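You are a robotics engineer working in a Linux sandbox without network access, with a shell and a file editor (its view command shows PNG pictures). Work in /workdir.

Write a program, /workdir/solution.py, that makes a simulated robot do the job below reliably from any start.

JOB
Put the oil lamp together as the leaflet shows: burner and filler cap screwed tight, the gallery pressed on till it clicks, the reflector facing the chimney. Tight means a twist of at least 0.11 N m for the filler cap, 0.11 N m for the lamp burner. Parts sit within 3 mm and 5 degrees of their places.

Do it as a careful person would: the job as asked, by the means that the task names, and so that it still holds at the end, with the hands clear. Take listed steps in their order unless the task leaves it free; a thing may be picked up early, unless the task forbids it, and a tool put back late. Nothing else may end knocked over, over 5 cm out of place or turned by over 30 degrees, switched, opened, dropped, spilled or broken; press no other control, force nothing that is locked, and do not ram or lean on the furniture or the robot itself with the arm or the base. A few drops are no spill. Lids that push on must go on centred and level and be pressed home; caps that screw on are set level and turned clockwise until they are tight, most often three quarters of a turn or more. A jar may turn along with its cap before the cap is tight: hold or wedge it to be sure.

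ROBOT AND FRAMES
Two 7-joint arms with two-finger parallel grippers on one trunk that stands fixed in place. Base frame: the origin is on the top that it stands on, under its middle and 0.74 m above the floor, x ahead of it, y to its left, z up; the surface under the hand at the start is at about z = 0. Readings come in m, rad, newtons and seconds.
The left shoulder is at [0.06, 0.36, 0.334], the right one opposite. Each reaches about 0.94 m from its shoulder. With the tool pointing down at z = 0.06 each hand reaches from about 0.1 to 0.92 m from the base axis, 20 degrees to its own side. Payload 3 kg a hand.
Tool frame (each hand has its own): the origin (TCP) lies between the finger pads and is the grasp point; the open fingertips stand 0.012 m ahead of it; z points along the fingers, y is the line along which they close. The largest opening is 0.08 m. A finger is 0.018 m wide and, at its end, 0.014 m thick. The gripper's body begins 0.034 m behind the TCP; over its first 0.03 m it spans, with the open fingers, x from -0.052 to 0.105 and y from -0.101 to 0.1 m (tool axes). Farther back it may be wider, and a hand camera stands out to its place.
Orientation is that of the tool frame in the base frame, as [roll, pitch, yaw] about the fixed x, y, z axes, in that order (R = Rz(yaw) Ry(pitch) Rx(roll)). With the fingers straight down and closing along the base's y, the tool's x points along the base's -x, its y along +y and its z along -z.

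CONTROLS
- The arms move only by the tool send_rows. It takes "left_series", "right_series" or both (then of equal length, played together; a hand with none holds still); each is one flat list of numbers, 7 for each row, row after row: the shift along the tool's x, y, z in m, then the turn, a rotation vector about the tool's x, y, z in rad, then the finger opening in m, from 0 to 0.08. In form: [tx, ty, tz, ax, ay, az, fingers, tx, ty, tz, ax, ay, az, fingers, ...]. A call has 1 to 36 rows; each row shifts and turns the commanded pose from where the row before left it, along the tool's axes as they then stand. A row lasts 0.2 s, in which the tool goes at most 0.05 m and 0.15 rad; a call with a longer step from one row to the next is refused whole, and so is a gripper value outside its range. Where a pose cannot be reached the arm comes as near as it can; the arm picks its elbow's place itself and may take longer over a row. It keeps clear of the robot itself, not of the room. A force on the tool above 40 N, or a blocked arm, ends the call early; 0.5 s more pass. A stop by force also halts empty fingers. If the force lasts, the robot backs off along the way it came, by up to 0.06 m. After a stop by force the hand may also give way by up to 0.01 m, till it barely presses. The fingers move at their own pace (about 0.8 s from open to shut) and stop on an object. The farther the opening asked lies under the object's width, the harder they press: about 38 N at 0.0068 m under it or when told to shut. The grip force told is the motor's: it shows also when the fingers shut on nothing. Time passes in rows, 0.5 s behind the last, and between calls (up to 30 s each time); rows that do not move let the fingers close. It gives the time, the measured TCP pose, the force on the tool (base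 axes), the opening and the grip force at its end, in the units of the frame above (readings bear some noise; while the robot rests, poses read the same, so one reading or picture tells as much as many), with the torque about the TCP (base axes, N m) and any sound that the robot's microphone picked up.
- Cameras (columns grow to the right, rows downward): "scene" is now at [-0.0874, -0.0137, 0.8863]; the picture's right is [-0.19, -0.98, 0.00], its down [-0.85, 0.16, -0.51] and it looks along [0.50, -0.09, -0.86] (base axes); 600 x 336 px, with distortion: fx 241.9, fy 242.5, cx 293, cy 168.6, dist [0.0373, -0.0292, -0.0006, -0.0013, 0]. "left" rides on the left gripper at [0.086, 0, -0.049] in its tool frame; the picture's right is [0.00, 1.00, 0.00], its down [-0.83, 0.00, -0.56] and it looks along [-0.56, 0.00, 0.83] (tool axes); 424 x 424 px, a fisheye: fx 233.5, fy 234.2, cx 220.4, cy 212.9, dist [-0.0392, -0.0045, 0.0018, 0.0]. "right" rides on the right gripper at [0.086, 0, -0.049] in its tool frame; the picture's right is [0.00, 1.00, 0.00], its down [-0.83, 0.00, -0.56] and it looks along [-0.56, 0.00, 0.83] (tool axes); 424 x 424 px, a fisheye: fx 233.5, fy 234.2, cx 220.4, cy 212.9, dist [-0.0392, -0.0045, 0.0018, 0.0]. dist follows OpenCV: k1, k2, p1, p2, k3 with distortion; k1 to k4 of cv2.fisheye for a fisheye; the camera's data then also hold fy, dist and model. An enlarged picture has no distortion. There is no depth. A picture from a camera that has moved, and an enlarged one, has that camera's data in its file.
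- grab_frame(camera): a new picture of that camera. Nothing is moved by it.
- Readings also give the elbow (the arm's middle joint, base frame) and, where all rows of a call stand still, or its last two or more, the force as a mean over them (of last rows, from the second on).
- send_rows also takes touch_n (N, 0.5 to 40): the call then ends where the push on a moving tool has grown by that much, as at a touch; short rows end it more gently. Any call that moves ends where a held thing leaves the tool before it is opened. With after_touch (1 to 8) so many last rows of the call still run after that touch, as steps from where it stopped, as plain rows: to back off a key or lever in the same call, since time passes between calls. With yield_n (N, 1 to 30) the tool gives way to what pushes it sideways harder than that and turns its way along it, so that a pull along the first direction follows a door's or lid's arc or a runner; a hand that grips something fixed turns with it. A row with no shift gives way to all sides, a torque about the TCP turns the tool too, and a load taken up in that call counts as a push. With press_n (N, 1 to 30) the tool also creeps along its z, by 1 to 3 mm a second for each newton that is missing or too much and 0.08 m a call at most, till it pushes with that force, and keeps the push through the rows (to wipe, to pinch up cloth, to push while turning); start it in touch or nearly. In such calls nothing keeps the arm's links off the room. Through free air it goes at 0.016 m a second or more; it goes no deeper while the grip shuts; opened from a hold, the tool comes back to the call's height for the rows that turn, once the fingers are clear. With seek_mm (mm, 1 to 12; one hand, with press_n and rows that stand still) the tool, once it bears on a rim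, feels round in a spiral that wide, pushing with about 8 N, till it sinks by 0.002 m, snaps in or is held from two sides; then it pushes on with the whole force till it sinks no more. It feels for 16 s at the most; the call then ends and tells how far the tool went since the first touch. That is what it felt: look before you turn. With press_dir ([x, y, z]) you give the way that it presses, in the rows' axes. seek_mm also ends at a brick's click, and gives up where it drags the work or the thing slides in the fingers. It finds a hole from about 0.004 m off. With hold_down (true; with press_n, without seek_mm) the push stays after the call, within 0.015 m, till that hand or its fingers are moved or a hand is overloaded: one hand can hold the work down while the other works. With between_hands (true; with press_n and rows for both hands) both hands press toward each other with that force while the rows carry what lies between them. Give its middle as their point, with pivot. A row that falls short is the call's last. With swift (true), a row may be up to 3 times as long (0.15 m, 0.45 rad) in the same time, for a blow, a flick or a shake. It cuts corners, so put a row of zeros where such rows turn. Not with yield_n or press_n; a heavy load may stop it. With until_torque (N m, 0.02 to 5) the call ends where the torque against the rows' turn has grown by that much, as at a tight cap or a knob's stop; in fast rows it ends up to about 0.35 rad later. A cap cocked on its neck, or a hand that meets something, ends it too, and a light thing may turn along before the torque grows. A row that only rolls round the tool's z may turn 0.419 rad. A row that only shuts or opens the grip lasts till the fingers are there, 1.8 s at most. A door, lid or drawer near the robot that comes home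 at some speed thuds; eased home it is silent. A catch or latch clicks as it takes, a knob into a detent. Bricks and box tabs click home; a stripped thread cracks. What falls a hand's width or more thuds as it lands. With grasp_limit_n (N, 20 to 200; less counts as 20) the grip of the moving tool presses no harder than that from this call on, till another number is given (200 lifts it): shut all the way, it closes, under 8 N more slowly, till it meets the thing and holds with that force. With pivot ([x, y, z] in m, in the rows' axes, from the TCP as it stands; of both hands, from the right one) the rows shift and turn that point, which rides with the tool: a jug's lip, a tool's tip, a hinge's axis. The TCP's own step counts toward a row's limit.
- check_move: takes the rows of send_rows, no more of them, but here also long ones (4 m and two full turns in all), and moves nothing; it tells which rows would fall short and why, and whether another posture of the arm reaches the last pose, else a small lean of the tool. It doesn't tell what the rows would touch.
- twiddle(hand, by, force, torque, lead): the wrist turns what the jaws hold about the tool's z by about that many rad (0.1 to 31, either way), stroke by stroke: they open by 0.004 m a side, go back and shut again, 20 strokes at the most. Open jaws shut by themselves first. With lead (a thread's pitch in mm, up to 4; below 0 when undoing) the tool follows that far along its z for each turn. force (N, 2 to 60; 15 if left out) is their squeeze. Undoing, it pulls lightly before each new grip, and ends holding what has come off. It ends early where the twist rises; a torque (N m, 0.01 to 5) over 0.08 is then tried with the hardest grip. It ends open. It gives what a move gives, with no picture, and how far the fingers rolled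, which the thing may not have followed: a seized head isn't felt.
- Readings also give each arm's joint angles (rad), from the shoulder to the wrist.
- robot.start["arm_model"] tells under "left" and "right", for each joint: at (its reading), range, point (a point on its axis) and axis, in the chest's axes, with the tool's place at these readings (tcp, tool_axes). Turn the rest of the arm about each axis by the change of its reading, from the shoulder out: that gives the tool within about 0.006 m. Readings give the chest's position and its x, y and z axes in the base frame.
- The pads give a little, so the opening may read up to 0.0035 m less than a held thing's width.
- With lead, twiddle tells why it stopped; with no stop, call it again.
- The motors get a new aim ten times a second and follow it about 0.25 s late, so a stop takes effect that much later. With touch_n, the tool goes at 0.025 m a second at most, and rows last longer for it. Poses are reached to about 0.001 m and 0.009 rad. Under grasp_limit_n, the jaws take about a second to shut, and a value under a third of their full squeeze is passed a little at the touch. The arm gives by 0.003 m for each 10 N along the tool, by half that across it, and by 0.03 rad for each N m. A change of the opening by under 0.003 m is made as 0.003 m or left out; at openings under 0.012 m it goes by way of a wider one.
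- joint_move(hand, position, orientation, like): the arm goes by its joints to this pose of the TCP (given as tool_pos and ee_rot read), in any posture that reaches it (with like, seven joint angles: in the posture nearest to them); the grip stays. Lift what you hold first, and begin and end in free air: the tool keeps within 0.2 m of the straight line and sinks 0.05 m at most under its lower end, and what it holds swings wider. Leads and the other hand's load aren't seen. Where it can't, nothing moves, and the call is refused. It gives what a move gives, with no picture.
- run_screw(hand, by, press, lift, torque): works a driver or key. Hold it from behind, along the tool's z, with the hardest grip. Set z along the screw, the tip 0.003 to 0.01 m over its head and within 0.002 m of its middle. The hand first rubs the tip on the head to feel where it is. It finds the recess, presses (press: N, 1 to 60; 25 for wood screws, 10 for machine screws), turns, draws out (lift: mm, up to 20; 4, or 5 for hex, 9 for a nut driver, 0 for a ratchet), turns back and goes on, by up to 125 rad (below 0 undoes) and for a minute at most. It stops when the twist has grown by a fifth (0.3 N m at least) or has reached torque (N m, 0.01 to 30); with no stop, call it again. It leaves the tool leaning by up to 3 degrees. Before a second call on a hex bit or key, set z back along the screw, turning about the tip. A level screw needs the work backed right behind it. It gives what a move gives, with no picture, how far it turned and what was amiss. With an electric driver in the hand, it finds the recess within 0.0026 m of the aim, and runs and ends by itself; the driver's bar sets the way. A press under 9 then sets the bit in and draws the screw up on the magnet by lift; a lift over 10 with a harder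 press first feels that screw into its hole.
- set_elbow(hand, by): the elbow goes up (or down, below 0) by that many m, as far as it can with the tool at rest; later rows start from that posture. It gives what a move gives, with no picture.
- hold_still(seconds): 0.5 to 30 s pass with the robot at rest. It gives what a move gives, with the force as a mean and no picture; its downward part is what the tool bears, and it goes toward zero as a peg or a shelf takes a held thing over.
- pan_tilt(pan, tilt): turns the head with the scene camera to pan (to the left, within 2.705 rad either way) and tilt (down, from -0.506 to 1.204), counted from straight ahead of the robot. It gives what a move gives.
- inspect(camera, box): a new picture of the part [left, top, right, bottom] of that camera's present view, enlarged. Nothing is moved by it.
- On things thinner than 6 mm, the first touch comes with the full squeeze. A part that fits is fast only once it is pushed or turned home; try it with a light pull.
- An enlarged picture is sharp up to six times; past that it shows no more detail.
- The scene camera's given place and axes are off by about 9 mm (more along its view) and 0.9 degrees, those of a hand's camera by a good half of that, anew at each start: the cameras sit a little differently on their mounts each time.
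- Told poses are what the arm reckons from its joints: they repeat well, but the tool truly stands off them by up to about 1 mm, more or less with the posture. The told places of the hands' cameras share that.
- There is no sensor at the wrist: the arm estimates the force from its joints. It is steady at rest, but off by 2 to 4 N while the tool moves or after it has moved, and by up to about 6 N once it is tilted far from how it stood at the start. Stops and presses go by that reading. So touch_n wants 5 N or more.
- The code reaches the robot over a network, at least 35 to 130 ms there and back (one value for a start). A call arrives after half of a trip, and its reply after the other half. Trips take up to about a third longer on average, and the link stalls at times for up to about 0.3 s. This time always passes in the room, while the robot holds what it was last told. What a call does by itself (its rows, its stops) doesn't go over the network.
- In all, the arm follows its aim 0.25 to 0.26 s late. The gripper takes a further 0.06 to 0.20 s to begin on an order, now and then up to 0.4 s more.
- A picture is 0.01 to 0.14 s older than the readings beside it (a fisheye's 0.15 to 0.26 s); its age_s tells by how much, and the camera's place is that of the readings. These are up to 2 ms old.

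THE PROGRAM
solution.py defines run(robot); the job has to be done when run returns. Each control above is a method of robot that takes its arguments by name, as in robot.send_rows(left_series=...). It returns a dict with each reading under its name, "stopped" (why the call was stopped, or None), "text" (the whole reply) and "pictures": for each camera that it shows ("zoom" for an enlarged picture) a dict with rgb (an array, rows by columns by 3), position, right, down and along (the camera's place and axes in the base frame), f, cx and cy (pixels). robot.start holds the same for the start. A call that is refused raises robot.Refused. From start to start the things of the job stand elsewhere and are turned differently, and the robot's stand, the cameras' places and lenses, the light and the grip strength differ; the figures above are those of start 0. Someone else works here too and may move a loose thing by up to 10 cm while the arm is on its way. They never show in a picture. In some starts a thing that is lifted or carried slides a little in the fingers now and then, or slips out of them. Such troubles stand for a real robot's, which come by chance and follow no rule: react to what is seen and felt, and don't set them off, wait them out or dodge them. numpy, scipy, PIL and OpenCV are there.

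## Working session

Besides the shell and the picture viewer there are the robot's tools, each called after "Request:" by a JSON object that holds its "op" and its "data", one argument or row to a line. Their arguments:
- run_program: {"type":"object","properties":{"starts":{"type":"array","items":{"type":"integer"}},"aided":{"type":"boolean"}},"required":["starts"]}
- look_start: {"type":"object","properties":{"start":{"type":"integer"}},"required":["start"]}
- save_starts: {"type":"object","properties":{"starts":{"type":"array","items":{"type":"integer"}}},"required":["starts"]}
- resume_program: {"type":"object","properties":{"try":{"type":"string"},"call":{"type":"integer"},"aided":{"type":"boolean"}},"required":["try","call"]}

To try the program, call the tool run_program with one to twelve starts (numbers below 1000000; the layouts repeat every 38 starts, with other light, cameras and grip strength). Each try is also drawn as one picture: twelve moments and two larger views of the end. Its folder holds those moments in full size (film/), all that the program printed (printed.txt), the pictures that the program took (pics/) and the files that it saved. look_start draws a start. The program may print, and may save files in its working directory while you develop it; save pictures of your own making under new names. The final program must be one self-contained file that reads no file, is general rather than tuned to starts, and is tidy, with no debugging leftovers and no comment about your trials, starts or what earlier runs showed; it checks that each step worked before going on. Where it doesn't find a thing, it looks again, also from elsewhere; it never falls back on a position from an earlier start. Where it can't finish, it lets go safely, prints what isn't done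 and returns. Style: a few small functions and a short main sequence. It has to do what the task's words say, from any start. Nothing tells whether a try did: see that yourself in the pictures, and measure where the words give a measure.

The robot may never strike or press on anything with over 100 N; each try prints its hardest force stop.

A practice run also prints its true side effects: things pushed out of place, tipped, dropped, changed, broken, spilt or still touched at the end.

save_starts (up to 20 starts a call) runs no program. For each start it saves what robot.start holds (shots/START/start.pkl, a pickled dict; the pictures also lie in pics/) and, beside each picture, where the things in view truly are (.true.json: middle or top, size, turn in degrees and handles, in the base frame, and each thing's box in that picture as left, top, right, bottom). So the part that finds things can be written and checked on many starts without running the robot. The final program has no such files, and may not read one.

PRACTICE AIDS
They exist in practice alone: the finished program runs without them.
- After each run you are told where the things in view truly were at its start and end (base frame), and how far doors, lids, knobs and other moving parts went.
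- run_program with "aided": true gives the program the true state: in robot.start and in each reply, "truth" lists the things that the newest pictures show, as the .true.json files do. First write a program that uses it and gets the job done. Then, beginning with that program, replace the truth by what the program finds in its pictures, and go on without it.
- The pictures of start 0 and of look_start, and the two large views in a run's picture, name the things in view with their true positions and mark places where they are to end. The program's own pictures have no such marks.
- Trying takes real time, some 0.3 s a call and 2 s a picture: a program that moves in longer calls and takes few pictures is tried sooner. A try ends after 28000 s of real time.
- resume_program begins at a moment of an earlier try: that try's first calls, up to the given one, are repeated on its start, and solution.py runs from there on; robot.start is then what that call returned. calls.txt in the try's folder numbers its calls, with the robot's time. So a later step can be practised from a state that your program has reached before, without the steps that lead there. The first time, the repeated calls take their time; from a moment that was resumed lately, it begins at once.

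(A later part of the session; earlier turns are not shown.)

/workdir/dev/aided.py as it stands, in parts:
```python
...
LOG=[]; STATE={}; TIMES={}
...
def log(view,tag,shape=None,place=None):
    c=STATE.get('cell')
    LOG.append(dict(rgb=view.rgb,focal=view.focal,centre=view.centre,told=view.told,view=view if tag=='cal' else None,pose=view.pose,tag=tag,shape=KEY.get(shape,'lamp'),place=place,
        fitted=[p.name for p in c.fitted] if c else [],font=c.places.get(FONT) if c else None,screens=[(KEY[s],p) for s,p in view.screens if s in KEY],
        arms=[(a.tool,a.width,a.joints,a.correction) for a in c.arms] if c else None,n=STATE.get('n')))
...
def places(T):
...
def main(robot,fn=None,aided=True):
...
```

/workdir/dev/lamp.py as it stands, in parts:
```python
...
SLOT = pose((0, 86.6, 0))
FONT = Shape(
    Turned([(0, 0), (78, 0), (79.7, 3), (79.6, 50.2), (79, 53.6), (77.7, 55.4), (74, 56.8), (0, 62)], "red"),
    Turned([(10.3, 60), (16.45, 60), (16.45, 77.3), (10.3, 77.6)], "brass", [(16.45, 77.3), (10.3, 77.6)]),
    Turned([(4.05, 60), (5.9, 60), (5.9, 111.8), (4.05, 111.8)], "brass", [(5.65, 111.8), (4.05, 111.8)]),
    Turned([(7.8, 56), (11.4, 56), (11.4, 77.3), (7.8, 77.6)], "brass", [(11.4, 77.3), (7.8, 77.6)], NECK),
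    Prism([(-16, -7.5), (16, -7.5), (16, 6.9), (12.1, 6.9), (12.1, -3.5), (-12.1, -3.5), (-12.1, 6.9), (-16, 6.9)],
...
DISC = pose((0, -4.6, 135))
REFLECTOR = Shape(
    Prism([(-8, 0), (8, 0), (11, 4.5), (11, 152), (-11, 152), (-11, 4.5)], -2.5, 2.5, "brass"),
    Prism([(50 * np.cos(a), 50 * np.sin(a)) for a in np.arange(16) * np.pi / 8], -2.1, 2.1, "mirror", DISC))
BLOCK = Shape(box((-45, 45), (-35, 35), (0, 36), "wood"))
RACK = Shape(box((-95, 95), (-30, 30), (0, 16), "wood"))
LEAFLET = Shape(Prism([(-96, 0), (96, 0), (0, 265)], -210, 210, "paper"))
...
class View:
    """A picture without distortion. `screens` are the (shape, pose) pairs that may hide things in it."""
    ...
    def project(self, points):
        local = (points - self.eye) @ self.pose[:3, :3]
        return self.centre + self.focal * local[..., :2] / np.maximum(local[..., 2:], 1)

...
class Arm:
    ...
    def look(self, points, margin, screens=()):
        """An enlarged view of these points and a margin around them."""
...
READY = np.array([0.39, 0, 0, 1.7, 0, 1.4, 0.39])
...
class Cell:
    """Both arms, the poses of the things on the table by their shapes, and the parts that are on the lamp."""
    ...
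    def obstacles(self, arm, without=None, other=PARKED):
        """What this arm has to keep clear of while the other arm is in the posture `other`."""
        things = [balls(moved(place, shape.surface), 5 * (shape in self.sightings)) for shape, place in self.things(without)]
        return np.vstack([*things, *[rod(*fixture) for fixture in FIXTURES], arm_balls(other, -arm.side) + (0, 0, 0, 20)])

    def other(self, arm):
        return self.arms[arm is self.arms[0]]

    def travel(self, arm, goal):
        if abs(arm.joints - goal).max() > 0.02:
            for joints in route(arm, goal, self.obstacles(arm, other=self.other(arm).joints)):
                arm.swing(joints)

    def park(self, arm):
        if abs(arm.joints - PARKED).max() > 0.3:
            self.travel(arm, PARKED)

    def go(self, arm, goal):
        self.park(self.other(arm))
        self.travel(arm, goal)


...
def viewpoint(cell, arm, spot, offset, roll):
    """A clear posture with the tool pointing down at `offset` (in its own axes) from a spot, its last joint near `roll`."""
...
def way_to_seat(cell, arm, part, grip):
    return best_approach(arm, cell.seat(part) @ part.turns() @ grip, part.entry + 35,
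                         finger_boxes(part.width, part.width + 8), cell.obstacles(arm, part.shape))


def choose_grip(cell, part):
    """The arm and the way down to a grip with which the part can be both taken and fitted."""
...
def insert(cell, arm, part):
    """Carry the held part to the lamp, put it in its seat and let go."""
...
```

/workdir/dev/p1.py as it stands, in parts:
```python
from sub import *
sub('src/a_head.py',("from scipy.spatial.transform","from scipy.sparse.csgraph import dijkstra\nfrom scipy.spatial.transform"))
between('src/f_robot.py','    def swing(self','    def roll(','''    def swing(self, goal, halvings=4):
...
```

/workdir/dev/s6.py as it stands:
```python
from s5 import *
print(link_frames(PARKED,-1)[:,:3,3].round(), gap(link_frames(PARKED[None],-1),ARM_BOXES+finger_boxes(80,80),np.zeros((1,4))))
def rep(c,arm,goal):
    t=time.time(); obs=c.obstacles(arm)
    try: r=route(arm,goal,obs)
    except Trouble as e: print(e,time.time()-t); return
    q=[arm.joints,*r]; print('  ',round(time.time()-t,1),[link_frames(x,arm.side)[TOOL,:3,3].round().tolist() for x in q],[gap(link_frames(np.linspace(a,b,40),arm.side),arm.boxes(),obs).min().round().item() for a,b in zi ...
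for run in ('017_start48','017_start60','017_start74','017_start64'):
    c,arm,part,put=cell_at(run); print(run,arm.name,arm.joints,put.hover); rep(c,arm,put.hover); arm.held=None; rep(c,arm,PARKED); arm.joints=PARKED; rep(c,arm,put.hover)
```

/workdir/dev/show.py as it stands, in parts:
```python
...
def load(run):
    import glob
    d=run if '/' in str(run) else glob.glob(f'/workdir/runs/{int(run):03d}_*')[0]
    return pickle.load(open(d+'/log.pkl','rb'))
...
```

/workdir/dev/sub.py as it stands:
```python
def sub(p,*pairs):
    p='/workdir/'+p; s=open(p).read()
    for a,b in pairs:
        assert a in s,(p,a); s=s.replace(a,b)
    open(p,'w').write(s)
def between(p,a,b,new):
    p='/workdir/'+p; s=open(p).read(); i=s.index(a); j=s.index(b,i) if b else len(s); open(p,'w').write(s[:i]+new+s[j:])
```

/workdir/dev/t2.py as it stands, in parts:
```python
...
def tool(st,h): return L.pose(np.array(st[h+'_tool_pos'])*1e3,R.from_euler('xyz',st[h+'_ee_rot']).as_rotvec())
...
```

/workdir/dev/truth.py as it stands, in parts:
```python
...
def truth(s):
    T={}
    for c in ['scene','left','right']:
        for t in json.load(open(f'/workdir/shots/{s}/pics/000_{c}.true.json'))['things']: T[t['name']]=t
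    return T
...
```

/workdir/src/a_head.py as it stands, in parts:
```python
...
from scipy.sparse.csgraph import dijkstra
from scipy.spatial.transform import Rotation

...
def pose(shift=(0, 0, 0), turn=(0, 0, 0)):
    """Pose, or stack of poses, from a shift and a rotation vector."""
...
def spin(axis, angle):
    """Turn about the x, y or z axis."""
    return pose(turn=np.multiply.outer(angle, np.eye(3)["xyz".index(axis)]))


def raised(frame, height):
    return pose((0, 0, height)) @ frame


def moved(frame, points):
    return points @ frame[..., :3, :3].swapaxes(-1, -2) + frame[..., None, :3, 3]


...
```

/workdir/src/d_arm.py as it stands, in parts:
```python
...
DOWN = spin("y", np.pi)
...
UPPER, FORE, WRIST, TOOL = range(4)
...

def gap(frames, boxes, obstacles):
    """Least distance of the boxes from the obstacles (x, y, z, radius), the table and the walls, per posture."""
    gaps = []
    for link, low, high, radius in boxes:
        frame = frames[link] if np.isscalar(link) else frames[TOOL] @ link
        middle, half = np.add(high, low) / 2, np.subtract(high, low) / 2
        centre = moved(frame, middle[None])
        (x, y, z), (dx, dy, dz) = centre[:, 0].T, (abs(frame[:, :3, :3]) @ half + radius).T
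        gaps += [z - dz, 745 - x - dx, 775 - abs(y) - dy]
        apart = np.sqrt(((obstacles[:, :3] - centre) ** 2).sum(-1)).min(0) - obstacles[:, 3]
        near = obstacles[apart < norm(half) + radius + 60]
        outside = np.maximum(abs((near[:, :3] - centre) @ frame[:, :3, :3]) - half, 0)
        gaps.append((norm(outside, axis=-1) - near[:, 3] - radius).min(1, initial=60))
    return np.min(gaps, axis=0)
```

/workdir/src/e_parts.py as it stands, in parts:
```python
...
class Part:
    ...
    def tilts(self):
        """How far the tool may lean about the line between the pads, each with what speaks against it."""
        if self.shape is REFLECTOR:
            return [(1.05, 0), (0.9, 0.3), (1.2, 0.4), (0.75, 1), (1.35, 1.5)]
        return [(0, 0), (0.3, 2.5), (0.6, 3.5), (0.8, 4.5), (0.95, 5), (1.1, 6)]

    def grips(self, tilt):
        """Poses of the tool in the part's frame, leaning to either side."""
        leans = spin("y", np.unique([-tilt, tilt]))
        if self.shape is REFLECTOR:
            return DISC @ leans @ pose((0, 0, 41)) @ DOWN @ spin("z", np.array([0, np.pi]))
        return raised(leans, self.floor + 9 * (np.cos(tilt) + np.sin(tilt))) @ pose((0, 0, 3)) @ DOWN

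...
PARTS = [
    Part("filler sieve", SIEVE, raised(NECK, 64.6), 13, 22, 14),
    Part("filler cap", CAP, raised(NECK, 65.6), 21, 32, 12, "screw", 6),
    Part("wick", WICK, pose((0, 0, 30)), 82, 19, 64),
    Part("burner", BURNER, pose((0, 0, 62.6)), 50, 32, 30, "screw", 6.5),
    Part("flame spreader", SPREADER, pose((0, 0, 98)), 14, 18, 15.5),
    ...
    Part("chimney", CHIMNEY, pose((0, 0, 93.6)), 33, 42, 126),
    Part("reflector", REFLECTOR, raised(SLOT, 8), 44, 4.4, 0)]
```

```bash
cd /workdir/dev; cat > p2.py <<'E'
from sub import *
between('src/d_arm.py','def gap(',None,'''def gap(frames, boxes, obstacles):
    """Least distance of the boxes from the obstacles (x, y, z, radius), the table and the walls, per posture."""
    gaps = np.full(frames.shape[1], 50.0)
    for link, low, high, radius in boxes:
        frame = frames[link] if np.isscalar(link) else frames[TOOL] @ link
        middle, half = np.add(high, low) / 2, np.subtract(high, low) / 2
        centres, axes = moved(frame, middle[None])[:, 0], frame[:, :3, :3]
        (x, y, z), (dx, dy, dz) = centres.T, (abs(axes) @ half + radius).T
        gaps = np.min([gaps, z - dz, 745 - x - dx, 775 - abs(y) - dy], axis=0)
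        posture, near = np.nonzero(cdist(centres, obstacles[:, :3]) < obstacles[:, 3] + norm(half) + radius + 50)
        local = np.einsum("ni,nij->nj", obstacles[near, :3] - centres[posture], axes[posture])
        np.minimum.at(gaps, posture, norm(np.maximum(abs(local) - half, 0), axis=1) - obstacles[near, 3] - radius)
    return gaps


''')
sub('src/a_head.py',("from scipy.spatial.transform","from scipy.spatial.distance import cdist\nfrom scipy.spatial.transform"))
sub('src/e_parts.py',("[(1.05, 0), (0.9, 0.3), (1.2, 0.4), (0.75, 1), (1.35, 1.5)]","[(-0.9, 0), (-1.05, 0), (0.9, 0.1), (0.75, 0.1), (-0.75, 0.2), (-1.2, 0.8), (1.05, 1.2), (1.2, 2)]"),
('''        """Poses of the tool in the part's frame, leaning to either side."""
        leans = spin("y", np.unique([-tilt, tilt]))
        if self.shape is REFLECTOR:
            return DISC @ leans @ pose((0, 0, 41)) @ DOWN @ spin("z", np.array([0, np.pi]))
''','''        """Poses of the tool in the part's frame, leaning to either side."""
        if self.shape is REFLECTOR:
            return DISC @ spin("z", np.array([0, np.pi])) @ spin("y", tilt) @ pose((0, 0, 41)) @ DOWN
        leans = spin("y", np.unique([-tilt, tilt]))
'''),("raised(SLOT, 8), 44","raised(SLOT, 16), 36"))
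E
python3 p2.py; python3 build.py; python3 s6.py; cat > t8.py <<'E'
import aided,truth,sys,time,pickle
from aided import *
class R:
    class Refused(Exception): pass
for s in range(38):
    r=R(); r.start=pickle.load(open(f'/workdir/shots/{s}/start.pkl','rb')); c=Cell(r); W=places(truth.truth(s)); t=time.time()
    c.places={k:v for k,v in W.items() if k in(FONT,RACK,BLOCK,LEAFLET,REFLECTOR)}; c.fitted=PARTS[:-1]; p=PARTS[-1]
    try:
        a,w=choose_grip(c,p); put=way_to_seat(c,a,p,inv(c.places[p.shape])@w.tool); print(s,f"{a.name[0]} {np.arccos(min(1,-w.tool[2,2]))*np.sign(w.tool[2,0]):.2f}/{w.cost:.1f}/{put.cost:.1f}",w.hover,put.hover,round(time.time()-t,1))
    except Trouble: print(s,'FAIL')
E
python3 t8.py
```

```text
[[  60. -360.  334.]
 [  61. -362.  661.]
 [ 127. -533. 1007.]
 [ 147. -584.  789.]] [50.]
017_start48 right [ 0.   -0.42 -0.07  2.85  0.85  1.05  0.83] [ 1.2  -0.67 -0.29  2.99 -1.28  0.84 -1.18]
    route 3 [0, np.int32(47), np.int32(1)] 3.3 [28. 32.]
   0.1 [[376.0, -274.0, 229.0], [400.0, -274.0, 362.0], [314.0, -128.0, 252.0]] [28.0, 32.0]
    route 2 [0, np.int32(5), np.int32(1)] 3.4 [50. 50.]
   0.1 [[376.0, -274.0, 229.0], [376.0, -274.0, 489.0], [147.0, -584.0, 789.0]] [50.0, 50.0]
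    route 1 [0, np.int32(1)] 3.9 [50. 42.]
   0.1 [[147.0, -584.0, 789.0], [314.0, -128.0, 252.0]] [34.0]
017_start60 right [ 1.47 -1.16 -1.21  2.79  2.17 -0.4  -0.15] [0.51 0.6  0.18 1.48 0.35 1.85 0.53]
    route 1 [0, np.int32(1)] 4.6 [28. 32.]
   0.1 [[366.0, -226.0, 224.0], [435.0, 45.0, 248.0]] [24.0]
    route 2 [0, np.int32(53), np.int32(1)] 4.7 [47. 50.]
   0.1 [[366.0, -226.0, 224.0], [459.0, -179.0, 622.0], [147.0, -584.0, 789.0]] [47.0, 50.0]
    route 21 [0, np.int32(83), np.int32(1)] 3.3 [50. 44.]
   0.5 [[147.0, -584.0, 789.0], [502.0, -193.0, 617.0], [435.0, 45.0, 248.0]] [50.0, 44.0]
017_start74 left [ 0.9   0.89  0.44  1.19  0.28  1.18 -1.78] [ 0.98 -0.38 -0.    2.51  0.12  1.6  -2.96]
    route 70 [0, np.int32(2), np.int32(59), np.int32(1)] 4.6 [42. 36.]
   1.2 [[254.0, -366.0, 201.0], [254.0, -366.0, 251.0], [574.0, 1.0, 500.0], [200.0, 108.0, 303.0]] [23.0, 23.0, 36.0]
    route 16 [0, np.int32(102), np.int32(41), np.int32(1)] 5.1 [42. 50.]
   0.3 [[254.0, -366.0, 201.0], [351.0, -315.0, 267.0], [610.0, 87.0, 325.0], [147.0, 584.0, 789.0]] [42.0, 35.0, 31.0]
    route 1 [0, np.int32(1)] 3.0 [50. 50.]
   0.1 [[147.0, 584.0, 789.0], [200.0, 108.0, 303.0]] [50.0]
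017_start64 right [1.1  1.22 0.22 0.8  0.37 1.69 0.79] [ 1.4   0.28  0.08  2.32 -1.66  0.59 -0.81]
    route 124 [0, np.int32(15), np.int32(46), np.int32(1)] 13.2 [ 9. 10.]
   1.8 [[200.0, 316.0, 89.0], [458.0, 194.0, 269.0], [419.0, 109.0, 252.0], [146.0, 188.0, 141.0]] [9.0, 50.0, 10.0]
    route 68 [0, np.int32(50), np.int32(52), np.int32(1)] 8.5 [ 9. 50.]
   1.1 [[200.0, 316.0, 89.0], [414.0, 121.0, 286.0], [458.0, 37.0, 804.0], [147.0, -584.0, 789.0]] [9.0, 50.0, 50.0]
    route 40 [0, np.int32(92), np.int32(46), np.int32(1)] 9.1 [50. 10.]
   0.7 [[147.0, -584.0, 789.0], [269.0, 76.0, 488.0], [279.0, 172.0, 170.0], [146.0, 188.0, 141.0]] [50.0, 45.0, 10.0]
0 r -1.05/1.1/0.4 [-0.65 -0.35  0.13  2.88  0.83  1.47 -2.68] [ 0.79  0.04 -0.16  2.38  0.6   1.64 -2.7 ] 0.2
1 r 0.90/0.3/2.5 [ 0.83 -0.26 -0.03  2.72 -0.57  1.46 -0.44] [ 1.47 -0.57 -0.45  2.94  1.47  0.36  1.01] 0.2
2 r 0.90/0.9/0.3 [ 0.45  0.04  0.13  2.38 -0.63  1.46 -0.51] [ 0.55  0.21 -0.09  2.05  0.1   1.78  0.07] 0.2
3 r -1.05/0.7/0.4 [ 0.24  0.21  0.49  2.23 -0.45  1.75 -3.37] [ 0.68  0.52  0.18  1.65 -0.1   2.03 -3.13] 0.1
4 r 0.90/1.2/0.4 [ 0.51 -0.37  0.26  2.84 -0.88  1.12 -0.74] [ 1.03  0.36 -0.05  1.85 -0.44  1.72 -0.48] 0.1
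5 r 0.90/0.2/0.4 [ 0.51  0.16  0.11  2.22 -0.67  1.47 -0.56] [ 1.2   0.29  0.    1.97 -0.6   1.6  -0.59] 0.1
6 r 0.90/0.2/0.4 [ 0.45 -0.12  0.23  2.57 -0.61  1.41 -0.52] [ 1.14  0.33 -0.11  1.89 -0.39  1.72 -0.44] 0.1
7 l 0.75/1.6/1.6 [ 1.4   0.63 -0.26  1.75 -0.28  0.04 -2.63] [0.52 0.39 0.3  1.85 0.7  1.15 1.06] 0.2
8 r -1.05/0.5/0.3 [-0.25 -0.08  0.13  2.61  0.86  1.42 -2.62] [ 0.68  0.83  0.36  1.23  0.44  1.91 -2.37] 0.1
9 r 0.75/0.2/1.4 [ 0.58 -0.08 -0.27  2.47 -0.63  1.31 -0.59] [ 0.73  0.18  0.15  2.07 -0.51  1.51 -0.55] 0.2
10 r 0.75/0.9/1.6 [ 0.73 -0.19 -0.02  2.6  -0.62  1.29 -0.6 ] [ 1.21  0.03 -0.76  2.27  0.37  1.54  0.38] 0.2
11 r 0.75/0.1/1.5 [ 0.94  0.31 -0.13  1.95 -0.47  1.47 -0.61] [ 1.48 -0.11 -0.28  2.42 -0.39  1.52 -0.37] 0.2
12 r 0.75/1.1/1.5 [ 0.81 -0.38 -0.05  2.79 -0.66  1.28 -0.62] [ 1.05  0.05 -0.57  2.23  0.22  1.6   0.22] 0.2
13 r 0.90/1.0/0.4 [ 0.87 -0.31 -1.03  2.65  0.63  1.13  0.79] [ 1.16  0.39  0.11  1.79 -0.17  1.86 -0.12] 0.2
14 r 0.90/0.3/1.3 [-0.51 -0.13  0.31  2.59  0.78  1.37  0.56] [ 0.69 -0.35 -0.28  2.79  1.27  0.76  0.95] 0.1
15 l -0.90/0.3/0.5 [ 0.97  0.99  0.18  0.85 -0.11  2.21 -3.08] [ 0.71 -0.05  0.02  2.4   0.24  1.67 -2.92] 0.0
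16 l 0.90/1.9/0.4 [ 1.12  0.29 -0.22  2.08  2.19  0.22  0.89] [ 1.11 -0.11  0.26  2.47 -0.37  1.6  -0.37] 0.2
17 r -1.05/0.5/0.3 [ 0.59  0.4   0.34  1.94 -0.4   1.86 -3.33] [ 0.85  0.56  0.22  1.61  0.13  2.01 -2.88] 0.1
18 r -0.90/0.4/0.7 [-0.22  0.15  0.27  2.26  0.88  1.23 -2.38] [ 0.32  0.23  0.25  2.11  0.96  1.14 -2.22] 0.1
19 l 0.90/0.4/0.4 [ 1.33  0.44 -0.13  1.82 -0.67  1.49 -0.73] [ 1.23  0.17 -0.16  2.13 -0.49  1.61 -0.49] 0.1
20 r -0.90/0.3/0.6 [-0.52  0.13  0.09  2.25  0.38  1.6  -2.79] [ 1.03  0.05 -0.18  2.31  0.69  1.46 -2.54] 0.0
21 r 0.90/0.5/0.5 [ 0.54  0.16 -0.02  2.22 -0.61  1.49 -0.53] [ 0.74 -0.3  -0.14  2.66  0.18  1.65  0.21] 0.1
22 r 0.90/3.0/0.4 [ 1.43 -1.17 -1.22  2.78  2.22 -0.42 -0.24] [0.53 0.61 0.17 1.47 0.35 1.85 0.53] 0.3
23 r -1.05/0.4/0.8 [-0.81  0.04  0.48  2.46  0.65  1.54 -2.69] [-0.01 -0.08  0.1   2.56  1.29  1.13 -2.4 ] 0.2
24 r 0.75/0.2/1.6 [ 0.63 -0.02  0.17  2.39 -0.38  1.45 -0.4 ] [ 0.69 -0.25 -0.08  2.61  0.76  1.18  0.81] 0.2
25 r 0.90/0.1/0.4 [ 0.24 -0.1   0.42  2.52 -0.29  1.56 -0.29] [ 1.27  0.21  0.01  2.07 -0.49  1.64 -0.47] 0.1
26 r 0.75/0.2/1.7 [ 0.97  0.1  -0.13  2.26 -0.63  1.3  -0.68] [ 1.08 -0.07 -0.04  2.43  0.87  1.08  0.91] 0.2
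27 r 0.90/1.7/0.3 [ 0.7  -0.49 -0.11  2.95 -0.99  1.24 -0.69] [ 0.96  0.12 -0.03  2.18 -0.2   1.72 -0.19] 0.2
28 l -1.05/0.5/0.6 [ 0.82  0.95  0.32  1.01 -0.43  2.26 -3.3 ] [ 0.34  0.31  0.28  1.99 -0.27  1.9  -3.28] 0.1
29 l -0.90/0.2/0.6 [ 0.41  0.9   0.8   1.62  0.08  0.08 -0.89] [ 0.47  0.37  0.46  1.94  0.77  1.22 -2.19] 0.0
30 r 0.75/0.4/1.4 [ 0.75 -0.33  0.03  2.74 -0.61  1.28 -0.62] [ 1.11  0.44  0.09  1.67 -0.29  1.75 -0.31] 0.2
31 r -1.05/0.4/0.9 [ 0.04 -0.07 -0.61  2.57  0.52  1.56 -2.75] [-0.41 -0.21  0.74  2.63  1.22  1.36 -2.49] 0.1
32 r -1.05/0.5/0.3 [ 0.01 -0.09 -0.44  2.62  0.91  1.34 -2.57] [ 0.82  0.53  0.15  1.63  0.    2.03 -3.05] 0.1
33 r 0.75/1.0/1.4 [ 0.47 -0.23  0.1   2.63 -0.51  1.34 -0.53] [ 0.8   0.06 -0.    2.22 -0.34  1.55 -0.38] 0.2
34 r 0.90/0.1/0.4 [ 0.82  0.1  -0.22  2.29 -0.38  1.58 -0.36] [ 0.86  0.53 -0.05  1.56 -0.23  1.91 -0.28] 0.1
35 r 0.90/0.6/0.4 [ 0.6  -0.28 -0.62  2.73  0.84  1.07  0.78] [ 1.32  0.21 -0.1   2.07 -0.5   1.62 -0.51] 0.1
36 l 0.75/0.8/1.6 [ 1.35  0.25 -0.2   2.41 -0.07 -0.26 -3.03] [ 1.89 -0.15 -0.55  2.43 -0.03  1.59  0.09] 0.3
37 r 0.90/0.6/0.4 [-0.46 -0.26  0.29  2.73  1.02  1.24  0.66] [1.14 0.52 0.05 1.59 0.12 1.93 0.16] 0.1
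```

```bash
cd /workdir; cat > solution.py <<'E'
import sys; sys.path.insert(0,'/workdir/dev')
import aided
from aided import *
def tiles(cell,tag,T):
    r=cell.robot.grab_frame(camera='scene'); P=r['pictures']['scene']; T.update({t['name']:t for t in r['truth']}); v=View(P); log(v,tag+'scene')
    for x,y in product((110,320,550),(390,10,-370)):
        u=v.project(np.array([x,y,0.])); w=P['f']*.28; h=w*.56
        r=cell.robot.inspect(camera='scene',box=[int(u[0]-w),int(u[1]-h),int(u[0]+w),int(u[1]+h)]); T.update({t['name']:t for t in r['truth']})
        log(View(r['pictures']['zoom']),tag)
def exp(robot):
    cell=Cell(robot); T={t['name']:t for t in robot.start['truth']}; STATE['truth']=T
    cell.places=places(T)
    for a in cell.arms: cell.travel(a,READY)
    robot.pan_tilt(pan=0,tilt=1.15); robot.hold_still(seconds=.5)
    tiles(cell,'A',T)
    for a in cell.arms: cell.park(a)
    robot.hold_still(seconds=.5)
    tiles(cell,'B',T); cell.places=places(T)
    for a,names in zip(cell.arms,(('filler sieve','flame spreader'),('chimney gallery','glass chimney'))):
        for n in names:
            if n in T:
                spot=np.r_[np.array(T[n]['centre'][:2])*1e3+np.random.default_rng(int(T[n]['centre'][0]*1e3)).uniform(-60,60,2),0]
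                b=a if spot[1]*a.side>-200 else cell.other(a)
                try:
                    cell.go(b,viewpoint(cell,b,spot,(0,0,-330),-.6)); v=b.look(spot,170); log(v,'hand'); LOG[-1]['now']=dict(STATE['now'])
                except Trouble as t: print('view: ',t)
def run(robot): aided.main(robot,exp)
E
```

```text
(no output)
```

Request:
{"op": "run_program", "data": {
  "starts": [76,77,79,84,87,95,99,100,102,110,112,113],
  "aided": true
}}

```text
start 76: the program ran to its end; ended at 41 s after 44 calls; force stops 0; side effects: none; picture: runs/020_start76/film.png
truly, at the start (base frame, m): oil lamp font middle [0.204, -0.143, 0.056], turned -4.0 degrees; filler sieve middle [0.33, 0.34, 0.011], turned -90.0 degrees; round wick middle [0.462, 0.148, 0.045], turned -91.0 degrees; flame spreader middle [0.298, 0.013, 0.014], turned -99.0 degrees; glass chimney middle [0.333, -0.447, 0.075], turned 83.0 degrees; lamp reflector middle [0.311, -0.307, 0.097], turned -85.0 degrees; filler cap middle [0.41, -0.093, 0.013], turned -134.0 degrees; lamp burner middle [0.35, 0.045, 0.022], turned -83.0 degrees; chimney gallery middle [0.435, -0.236, 0.013], turned 94.0 degrees; lamp parts rack middle [0.461, 0.078, 0.008], turned -91.0 degrees; lamp leaflet middle [0.673, -0.159, 0.133], turned -92.0 degrees; slotted block middle [0.314, -0.306, 0.018], turned -85.0 degrees
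truly, at the end (base frame, m): oil lamp font middle [0.204, -0.143, 0.056], turned -4.0 degrees; filler sieve middle [0.33, 0.34, 0.011], turned -90.0 degrees; round wick middle [0.462, 0.148, 0.045], turned -91.0 degrees; flame spreader middle [0.298, 0.013, 0.014], turned -99.0 degrees; glass chimney middle [0.333, -0.447, 0.075], turned 83.0 degrees; lamp reflector middle [0.311, -0.307, 0.097], turned -85.0 degrees; filler cap middle [0.41, -0.093, 0.013], turned -134.0 degrees; lamp burner middle [0.35, 0.045, 0.022], turned -83.0 degrees; chimney gallery middle [0.435, -0.236, 0.013], turned 94.0 degrees; slotted block middle [0.314, -0.306, 0.018], turned -85.0 degrees
real 184 cpu 2 calls 44

start 77: the program ran to its end; ended at 43 s after 43 calls; force stops 0; side effects: none; picture: runs/020_start77/film.png
truly, at the start (base frame, m): oil lamp font middle [0.296, 0.017, 0.056], turned 103.0 degrees; filler sieve middle [0.278, 0.353, 0.011], turned 66.0 degrees; round wick middle [0.516, 0.267, 0.045], turned -97.0 degrees; flame spreader middle [0.192, 0.331, 0.014], turned -174.0 degrees; glass chimney middle [0.124, -0.193, 0.075], turned 21.0 degrees; lamp reflector middle [0.309, -0.286, 0.097], turned -91.0 degrees; filler cap middle [0.297, 0.207, 0.013], turned -26.0 degrees; lamp burner middle [0.324, 0.444, 0.022], turned 154.0 degrees; chimney gallery middle [0.486, -0.014, 0.013], turned -110.0 degrees; lamp parts rack middle [0.507, 0.198, 0.008], turned -97.0 degrees; lamp leaflet middle [0.673, 0.065, 0.133], turned -92.0 degrees
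truly, at the end (base frame, m): oil lamp font middle [0.296, 0.017, 0.056], turned 103.0 degrees; filler sieve middle [0.278, 0.353, 0.011], turned 66.0 degrees; round wick middle [0.516, 0.267, 0.045], turned -97.0 degrees; flame spreader middle [0.192, 0.331, 0.014], turned -174.0 degrees; glass chimney middle [0.124, -0.193, 0.075], turned 21.0 degrees; lamp reflector middle [0.309, -0.286, 0.097], turned -91.0 degrees; filler cap middle [0.297, 0.207, 0.013], turned -26.0 degrees; lamp burner middle [0.324, 0.444, 0.022], turned 154.0 degrees; chimney gallery middle [0.486, -0.014, 0.013], turned -110.0 degrees; slotted block middle [0.312, -0.286, 0.018], turned -91.0 degrees
real 191 cpu 2 calls 43

start 79: the program ran to its end; ended at 44 s after 43 calls; force stops 0; side effects: none; picture: runs/020_start79/film.png
truly, at the start (base frame, m): oil lamp font middle [0.3, 0.0, 0.056], turned -129.0 degrees; filler sieve middle [0.145, 0.255, 0.011], turned 114.0 degrees; round wick middle [0.27, 0.352, 0.045], turned -86.0 degrees; flame spreader middle [0.105, 0.186, 0.014], turned -35.0 degrees; glass chimney middle [0.194, -0.265, 0.075], turned 44.0 degrees; lamp reflector middle [0.36, -0.233, 0.097], turned -113.0 degrees; filler cap middle [0.451, 0.286, 0.013], turned 166.0 degrees; lamp burner middle [0.043, 0.128, 0.022], turned 130.0 degrees; chimney gallery middle [0.424, -0.383, 0.013], turned 138.0 degrees; lamp leaflet middle [0.569, -0.074, 0.133], turned -93.0 degrees; lamp parts rack middle [0.275, 0.282, 0.008], turned -86.0 degrees; slotted block middle [0.363, -0.234, 0.018], turned -113.0 degrees
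truly, at the end (base frame, m): oil lamp font middle [0.3, 0.0, 0.056], turned -129.0 degrees; filler sieve middle [0.145, 0.255, 0.011], turned 114.0 degrees; round wick middle [0.27, 0.352, 0.045], turned -86.0 degrees; flame spreader middle [0.105, 0.186, 0.014], turned -35.0 degrees; glass chimney middle [0.194, -0.265, 0.075], turned 44.0 degrees; lamp reflector middle [0.36, -0.233, 0.097], turned -113.0 degrees; filler cap middle [0.451, 0.286, 0.013], turned 166.0 degrees; lamp burner middle [0.043, 0.128, 0.022], turned 130.0 degrees; chimney gallery middle [0.424, -0.383, 0.013], turned 138.0 degrees; slotted block middle [0.363, -0.234, 0.018], turned -113.0 degrees; lamp leaflet middle [0.569, -0.074, 0.133], turned -93.0 degrees
real 216 cpu 2 calls 43

start 84: the program ran to its end; ended at 0 s after 0 calls; force stops 0; side effects: none; picture: runs/020_start84/film.png
truly, at the start (base frame, m): oil lamp font middle [0.287, 0.102, 0.056], turned 14.0 degrees; filler sieve middle [0.414, 0.263, 0.011], turned 88.0 degrees; round wick middle [0.35, 0.39, 0.045], turned -94.0 degrees; flame spreader middle [0.425, 0.143, 0.014], turned -78.0 degrees; glass chimney middle [0.042, -0.138, 0.075], turned 99.0 degrees; lamp reflector middle [0.374, -0.22, 0.097], turned -66.0 degrees; filler cap middle [0.292, 0.496, 0.013], turned 123.0 degrees; lamp burner middle [0.261, 0.332, 0.022], turned 43.0 degrees; chimney gallery middle [0.257, -0.103, 0.013], turned -61.0 degrees; lamp leaflet middle [0.663, 0.052, 0.133], turned -81.0 degrees; lamp parts rack middle [0.345, 0.32, 0.008], turned -94.0 degrees
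truly, at the end (base frame, m): oil lamp font middle [0.287, 0.102, 0.056], turned 14.0 degrees; filler sieve middle [0.414, 0.263, 0.011], turned 88.0 degrees; round wick middle [0.35, 0.39, 0.045], turned -94.0 degrees; flame spreader middle [0.425, 0.143, 0.014], turned -78.0 degrees; glass chimney middle [0.042, -0.138, 0.075], turned 99.0 degrees; lamp reflector middle [0.374, -0.22, 0.097], turned -66.0 degrees; filler cap middle [0.292, 0.496, 0.013], turned 123.0 degrees; lamp burner middle [0.261, 0.332, 0.022], turned 43.0 degrees; chimney gallery middle [0.257, -0.103, 0.013], turned -61.0 degrees; lamp leaflet middle [0.663, 0.052, 0.133], turned -81.0 degrees; lamp parts rack middle [0.345, 0.32, 0.008], turned -94.0 degrees
    try: (fn or L.run)(Counter(robot))
    for a in cell.arms: cell.travel(a,READY)
lamp.Trouble: there is no clear route
real 9 cpu 9 calls 0

start 87: the program ran to its end; ended at 45 s after 44 calls; force stops 0; side effects: none; picture: runs/020_start87/film.png
truly, at the start (base frame, m): oil lamp font middle [0.178, -0.105, 0.056], turned -80.0 degrees; filler sieve middle [0.076, 0.22, 0.011], turned 88.0 degrees; round wick middle [0.34, 0.286, 0.045], turned -120.0 degrees; flame spreader middle [0.444, 0.061, 0.014], turned -63.0 degrees; glass chimney middle [0.264, -0.32, 0.075], turned 17.0 degrees; lamp reflector middle [0.473, -0.089, 0.097], turned -88.0 degrees; filler cap middle [0.128, 0.201, 0.013], turned 178.0 degrees; lamp burner middle [0.464, 0.292, 0.022], turned 93.0 degrees; chimney gallery middle [0.348, 0.028, 0.013], turned -114.0 degrees; lamp leaflet middle [0.659, 0.178, 0.133], turned -86.0 degrees; lamp parts rack middle [0.305, 0.226, 0.008], turned -120.0 degrees; slotted block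 middle [0.476, -0.089, 0.018], turned -88.0 degrees
truly, at the end (base frame, m): oil lamp font middle [0.178, -0.105, 0.056], turned -80.0 degrees; filler sieve middle [0.076, 0.22, 0.011], turned 88.0 degrees; round wick middle [0.34, 0.286, 0.045], turned -120.0 degrees; flame spreader middle [0.444, 0.061, 0.014], turned -63.0 degrees; glass chimney middle [0.264, -0.32, 0.075], turned 17.0 degrees; lamp reflector middle [0.473, -0.089, 0.097], turned -88.0 degrees; filler cap middle [0.128, 0.201, 0.013], turned 178.0 degrees; lamp burner middle [0.464, 0.292, 0.022], turned 93.0 degrees; chimney gallery middle [0.348, 0.028, 0.013], turned -114.0 degrees
real 219 cpu 2 calls 44

start 95: the program ran to its end; ended at 0 s after 0 calls; force stops 0; side effects: none; picture: runs/020_start95/film.png
truly, at the start (base frame, m): oil lamp font middle [0.277, 0.099, 0.056], turned -100.0 degrees; round wick middle [0.261, 0.451, 0.045], turned -86.0 degrees; flame spreader middle [0.414, 0.067, 0.014], turned -80.0 degrees; glass chimney middle [0.331, -0.21, 0.075], turned 30.0 degrees; lamp reflector middle [0.391, -0.075, 0.097], turned -126.0 degrees; filler cap middle [0.35, 0.49, 0.013], turned -66.0 degrees; lamp burner middle [0.103, 0.207, 0.022], turned -136.0 degrees; chimney gallery middle [0.156, -0.11, 0.013], turned -2.0 degrees; lamp leaflet middle [0.603, 0.173, 0.133], turned -95.0 degrees; slotted block middle [0.393, -0.077, 0.018], turned -126.0 degrees; lamp parts rack middle [0.266, 0.381, 0.008], turned -86.0 degrees
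truly, at the end (base frame, m): oil lamp font middle [0.277, 0.099, 0.056], turned -100.0 degrees; round wick middle [0.261, 0.451, 0.045], turned -86.0 degrees; flame spreader middle [0.414, 0.067, 0.014], turned -80.0 degrees; glass chimney middle [0.331, -0.21, 0.075], turned 30.0 degrees; lamp reflector middle [0.391, -0.075, 0.097], turned -126.0 degrees; filler cap middle [0.35, 0.49, 0.013], turned -66.0 degrees; lamp burner middle [0.103, 0.207, 0.022], turned -136.0 degrees; chimney gallery middle [0.156, -0.11, 0.013], turned -2.0 degrees; lamp leaflet middle [0.603, 0.173, 0.133], turned -95.0 degrees; slotted block middle [0.393, -0.077, 0.018], turned -126.0 degrees; lamp parts rack middle [0.266, 0.381, 0.008], turned -86.0 degrees
    try: (fn or L.run)(Counter(robot))
    for a in cell.arms: cell.travel(a,READY)
lamp.Trouble: there is no clear route
real 8 cpu 8 calls 0

start 99: the program ran to its end; ended at 50 s after 47 calls; force stops 0; side effects: none; picture: runs/020_start99/film.png
truly, at the start (base frame, m): oil lamp font middle [0.398, -0.133, 0.056], turned -89.0 degrees; filler sieve middle [0.112, -0.036, 0.011], turned -62.0 degrees; round wick middle [0.345, 0.15, 0.045], turned -112.0 degrees; flame spreader middle [0.165, -0.058, 0.014], turned 80.0 degrees; glass chimney middle [0.225, -0.277, 0.075], turned 155.0 degrees; lamp reflector middle [0.389, -0.312, 0.097], turned -64.0 degrees; filler cap middle [0.512, 0.216, 0.013], turned 94.0 degrees; lamp burner middle [0.476, 0.104, 0.022], turned -83.0 degrees; chimney gallery middle [0.223, -0.128, 0.013], turned 16.0 degrees; slotted block middle [0.392, -0.311, 0.018], turned -64.0 degrees; lamp leaflet middle [0.654, -0.176, 0.133], turned -89.0 degrees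; lamp parts rack middle [0.319, 0.085, 0.008], turned -112.0 degrees
truly, at the end (base frame, m): oil lamp font middle [0.398, -0.133, 0.056], turned -89.0 degrees; filler sieve middle [0.112, -0.036, 0.011], turned -62.0 degrees; round wick middle [0.345, 0.15, 0.045], turned -112.0 degrees; flame spreader middle [0.165, -0.058, 0.014], turned 80.0 degrees; glass chimney middle [0.225, -0.277, 0.075], turned 155.0 degrees; lamp reflector middle [0.389, -0.312, 0.097], turned -64.0 degrees; filler cap middle [0.512, 0.216, 0.013], turned 94.0 degrees; lamp burner middle [0.476, 0.104, 0.022], turned -83.0 degrees; chimney gallery middle [0.223, -0.128, 0.013], turned 16.0 degrees; slotted block middle [0.392, -0.311, 0.018], turned -64.0 degrees
real 226 cpu 7 calls 47

start 100: the program ran to its end; ended at 43 s after 45 calls; force stops 0; side effects: none; picture: runs/020_start100/film.png
truly, at the start (base frame, m): oil lamp font middle [0.324, 0.007, 0.056], turned 143.0 degrees; round wick middle [0.356, 0.344, 0.045], turned -106.0 degrees; flame spreader middle [0.439, 0.188, 0.014], turned 130.0 degrees; glass chimney middle [0.288, -0.317, 0.075], turned 76.0 degrees; lamp reflector middle [0.355, -0.185, 0.097], turned -101.0 degrees; filler cap middle [0.065, 0.09, 0.013], turned -169.0 degrees; lamp burner middle [0.214, 0.298, 0.022], turned -8.0 degrees; chimney gallery middle [0.049, -0.151, 0.013], turned -33.0 degrees; lamp leaflet middle [0.604, -0.037, 0.133], turned -98.0 degrees; slotted block middle [0.358, -0.186, 0.018], turned -101.0 degrees; lamp parts rack middle [0.336, 0.276, 0.008], turned -106.0 degrees
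truly, at the end (base frame, m): oil lamp font middle [0.324, 0.007, 0.056], turned 143.0 degrees; filler sieve middle [0.091, -0.013, 0.011], turned -92.0 degrees; round wick middle [0.356, 0.344, 0.045], turned -106.0 degrees; flame spreader middle [0.439, 0.188, 0.014], turned 130.0 degrees; glass chimney middle [0.288, -0.317, 0.075], turned 76.0 degrees; lamp reflector middle [0.355, -0.185, 0.097], turned -101.0 degrees; filler cap middle [0.065, 0.09, 0.013], turned -169.0 degrees; lamp burner middle [0.214, 0.298, 0.022], turned -8.0 degrees; chimney gallery middle [0.049, -0.151, 0.013], turned -33.0 degrees; slotted block middle [0.358, -0.186, 0.018], turned -101.0 degrees
real 182 cpu 2 calls 45

start 102: the program ran to its end; ended at 50 s after 45 calls; force stops 0; side effects: none; picture: runs/020_start102/film.png
truly, at the start (base frame, m): oil lamp font middle [0.207, 0.157, 0.056], turned 156.0 degrees; filler sieve middle [0.198, 0.316, 0.011], turned 82.0 degrees; round wick middle [0.387, 0.413, 0.045], turned -68.0 degrees; flame spreader middle [0.305, 0.362, 0.014], turned 45.0 degrees; glass chimney middle [0.155, -0.186, 0.075], turned 38.0 degrees; lamp reflector middle [0.442, -0.123, 0.097], turned -73.0 degrees; filler cap middle [0.426, 0.084, 0.013], turned 148.0 degrees; lamp burner middle [0.255, 0.442, 0.022], turned 33.0 degrees; chimney gallery middle [0.175, -0.01, 0.013], turned -105.0 degrees; lamp parts rack middle [0.414, 0.348, 0.008], turned -68.0 degrees; lamp leaflet middle [0.611, 0.166, 0.133], turned -89.0 degrees; slotted block middle [0.445, -0.122, 0.018], turned -73.0 degrees
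truly, at the end (base frame, m): oil lamp font middle [0.207, 0.157, 0.056], turned 156.0 degrees; filler sieve middle [0.198, 0.316, 0.011], turned 82.0 degrees; round wick middle [0.387, 0.413, 0.045], turned -68.0 degrees; flame spreader middle [0.305, 0.362, 0.014], turned 45.0 degrees; glass chimney middle [0.155, -0.186, 0.075], turned 38.0 degrees; lamp reflector middle [0.442, -0.123, 0.097], turned -73.0 degrees; filler cap middle [0.426, 0.084, 0.013], turned 148.0 degrees; lamp burner middle [0.255, 0.442, 0.022], turned 33.0 degrees; chimney gallery middle [0.175, -0.01, 0.013], turned -105.0 degrees; slotted block middle [0.445, -0.122, 0.018], turned -73.0 degrees
real 206 cpu 7 calls 45

start 110: the program ran to its end; ended at 44 s after 45 calls; force stops 0; side effects: none; picture: runs/020_start110/film.png
truly, at the start (base frame, m): oil lamp font middle [0.368, -0.011, 0.056], turned -116.0 degrees; filler sieve middle [0.083, 0.192, 0.011], turned -87.0 degrees; round wick middle [0.346, 0.301, 0.045], turned -115.0 degrees; flame spreader middle [0.427, 0.304, 0.014], turned 46.0 degrees; glass chimney middle [0.232, -0.35, 0.075], turned 51.0 degrees; lamp reflector middle [0.385, -0.255, 0.097], turned -116.0 degrees; filler cap middle [0.16, -0.125, 0.013], turned 12.0 degrees; lamp burner middle [0.121, 0.093, 0.022], turned -10.0 degrees; chimney gallery middle [0.143, -0.224, 0.013], turned 66.0 degrees; lamp leaflet middle [0.648, -0.004, 0.133], turned -80.0 degrees; slotted block middle [0.387, -0.256, 0.018], turned -116.0 degrees
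truly, at the end (base frame, m): oil lamp font middle [0.368, -0.011, 0.056], turned -116.0 degrees; filler sieve middle [0.083, 0.192, 0.011], turned -87.0 degrees; round wick middle [0.346, 0.301, 0.045], turned -115.0 degrees; flame spreader middle [0.427, 0.304, 0.014], turned 46.0 degrees; glass chimney middle [0.232, -0.35, 0.075], turned 51.0 degrees; lamp reflector middle [0.385, -0.255, 0.097], turned -116.0 degrees; filler cap middle [0.16, -0.125, 0.013], turned 12.0 degrees; lamp burner middle [0.121, 0.093, 0.022], turned -10.0 degrees; chimney gallery middle [0.143, -0.224, 0.013], turned 66.0 degrees; slotted block middle [0.387, -0.256, 0.018], turned -116.0 degrees
real 201 cpu 2 calls 45

start 112: the program ran to its end; ended at 0 s after 0 calls; force stops 0; side effects: none; picture: runs/020_start112/film.png
truly, at the start (base frame, m): oil lamp font middle [0.196, 0.099, 0.056], turned 106.0 degrees; filler sieve middle [0.503, 0.316, 0.011], turned 53.0 degrees; round wick middle [0.367, 0.294, 0.045], turned -79.0 degrees; flame spreader middle [0.319, -0.144, 0.014], turned -102.0 degrees; glass chimney middle [0.252, -0.366, 0.075], turned -164.0 degrees; lamp reflector middle [0.315, -0.229, 0.097], turned -65.0 degrees; filler cap middle [0.325, 0.382, 0.013], turned 158.0 degrees; lamp burner middle [0.182, 0.352, 0.022], turned 8.0 degrees; chimney gallery middle [0.284, -0.067, 0.013], turned -33.0 degrees; lamp leaflet middle [0.645, -0.072, 0.133], turned -81.0 degrees; lamp parts rack middle [0.38, 0.226, 0.008], turned -79.0 degrees
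truly, at the end (base frame, m): oil lamp font middle [0.196, 0.099, 0.056], turned 106.0 degrees; filler sieve middle [0.503, 0.316, 0.011], turned 53.0 degrees; round wick middle [0.367, 0.294, 0.045], turned -79.0 degrees; flame spreader middle [0.319, -0.144, 0.014], turned -102.0 degrees; glass chimney middle [0.252, -0.366, 0.075], turned -164.0 degrees; lamp reflector middle [0.315, -0.229, 0.097], turned -65.0 degrees; filler cap middle [0.325, 0.382, 0.013], turned 158.0 degrees; lamp burner middle [0.182, 0.352, 0.022], turned 8.0 degrees; chimney gallery middle [0.284, -0.067, 0.013], turned -33.0 degrees; lamp leaflet middle [0.645, -0.072, 0.133], turned -81.0 degrees; lamp parts rack middle [0.38, 0.226, 0.008], turned -79.0 degrees
    try: (fn or L.run)(Counter(robot))
    for a in cell.arms: cell.travel(a,READY)
lamp.Trouble: there is no clear route
real 8 cpu 8 calls 0

start 113: the program ran to its end; ended at 41 s after 44 calls; force stops 0; side effects: none; picture: runs/020_start113/film.png
truly, at the start (base frame, m): oil lamp font middle [0.265, 0.033, 0.056], turned 58.0 degrees; filler sieve middle [0.269, 0.297, 0.009], turned -52.0 degrees; round wick middle [0.316, 0.347, 0.045], turned -82.0 degrees; flame spreader middle [0.406, 0.241, 0.014], turned -155.0 degrees; glass chimney middle [0.263, -0.274, 0.075], turned 36.0 degrees; lamp reflector middle [0.404, -0.254, 0.097], turned -86.0 degrees; filler cap middle [0.434, 0.164, 0.013], turned 153.0 degrees; lamp burner middle [0.157, 0.195, 0.022], turned 2.0 degrees; chimney gallery middle [0.169, -0.144, 0.013], turned 18.0 degrees; slotted block middle [0.408, -0.254, 0.018], turned -86.0 degrees; lamp leaflet middle [0.644, 0.072, 0.133], turned -83.0 degrees; lamp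 parts rack middle [0.326, 0.277, 0.008], turned -82.0 degrees
truly, at the end (base frame, m): oil lamp font middle [0.265, 0.033, 0.056], turned 58.0 degrees; filler sieve middle [0.269, 0.297, 0.009], turned -52.0 degrees; round wick middle [0.316, 0.347, 0.045], turned -82.0 degrees; flame spreader middle [0.406, 0.241, 0.014], turned -155.0 degrees; glass chimney middle [0.263, -0.274, 0.075], turned 36.0 degrees; lamp reflector middle [0.404, -0.254, 0.097], turned -86.0 degrees; filler cap middle [0.434, 0.164, 0.013], turned 153.0 degrees; lamp burner middle [0.157, 0.195, 0.022], turned 2.0 degrees; chimney gallery middle [0.169, -0.144, 0.013], turned 18.0 degrees; slotted block middle [0.408, -0.254, 0.018], turned -86.0 degrees
real 187 cpu 2 calls 44
```

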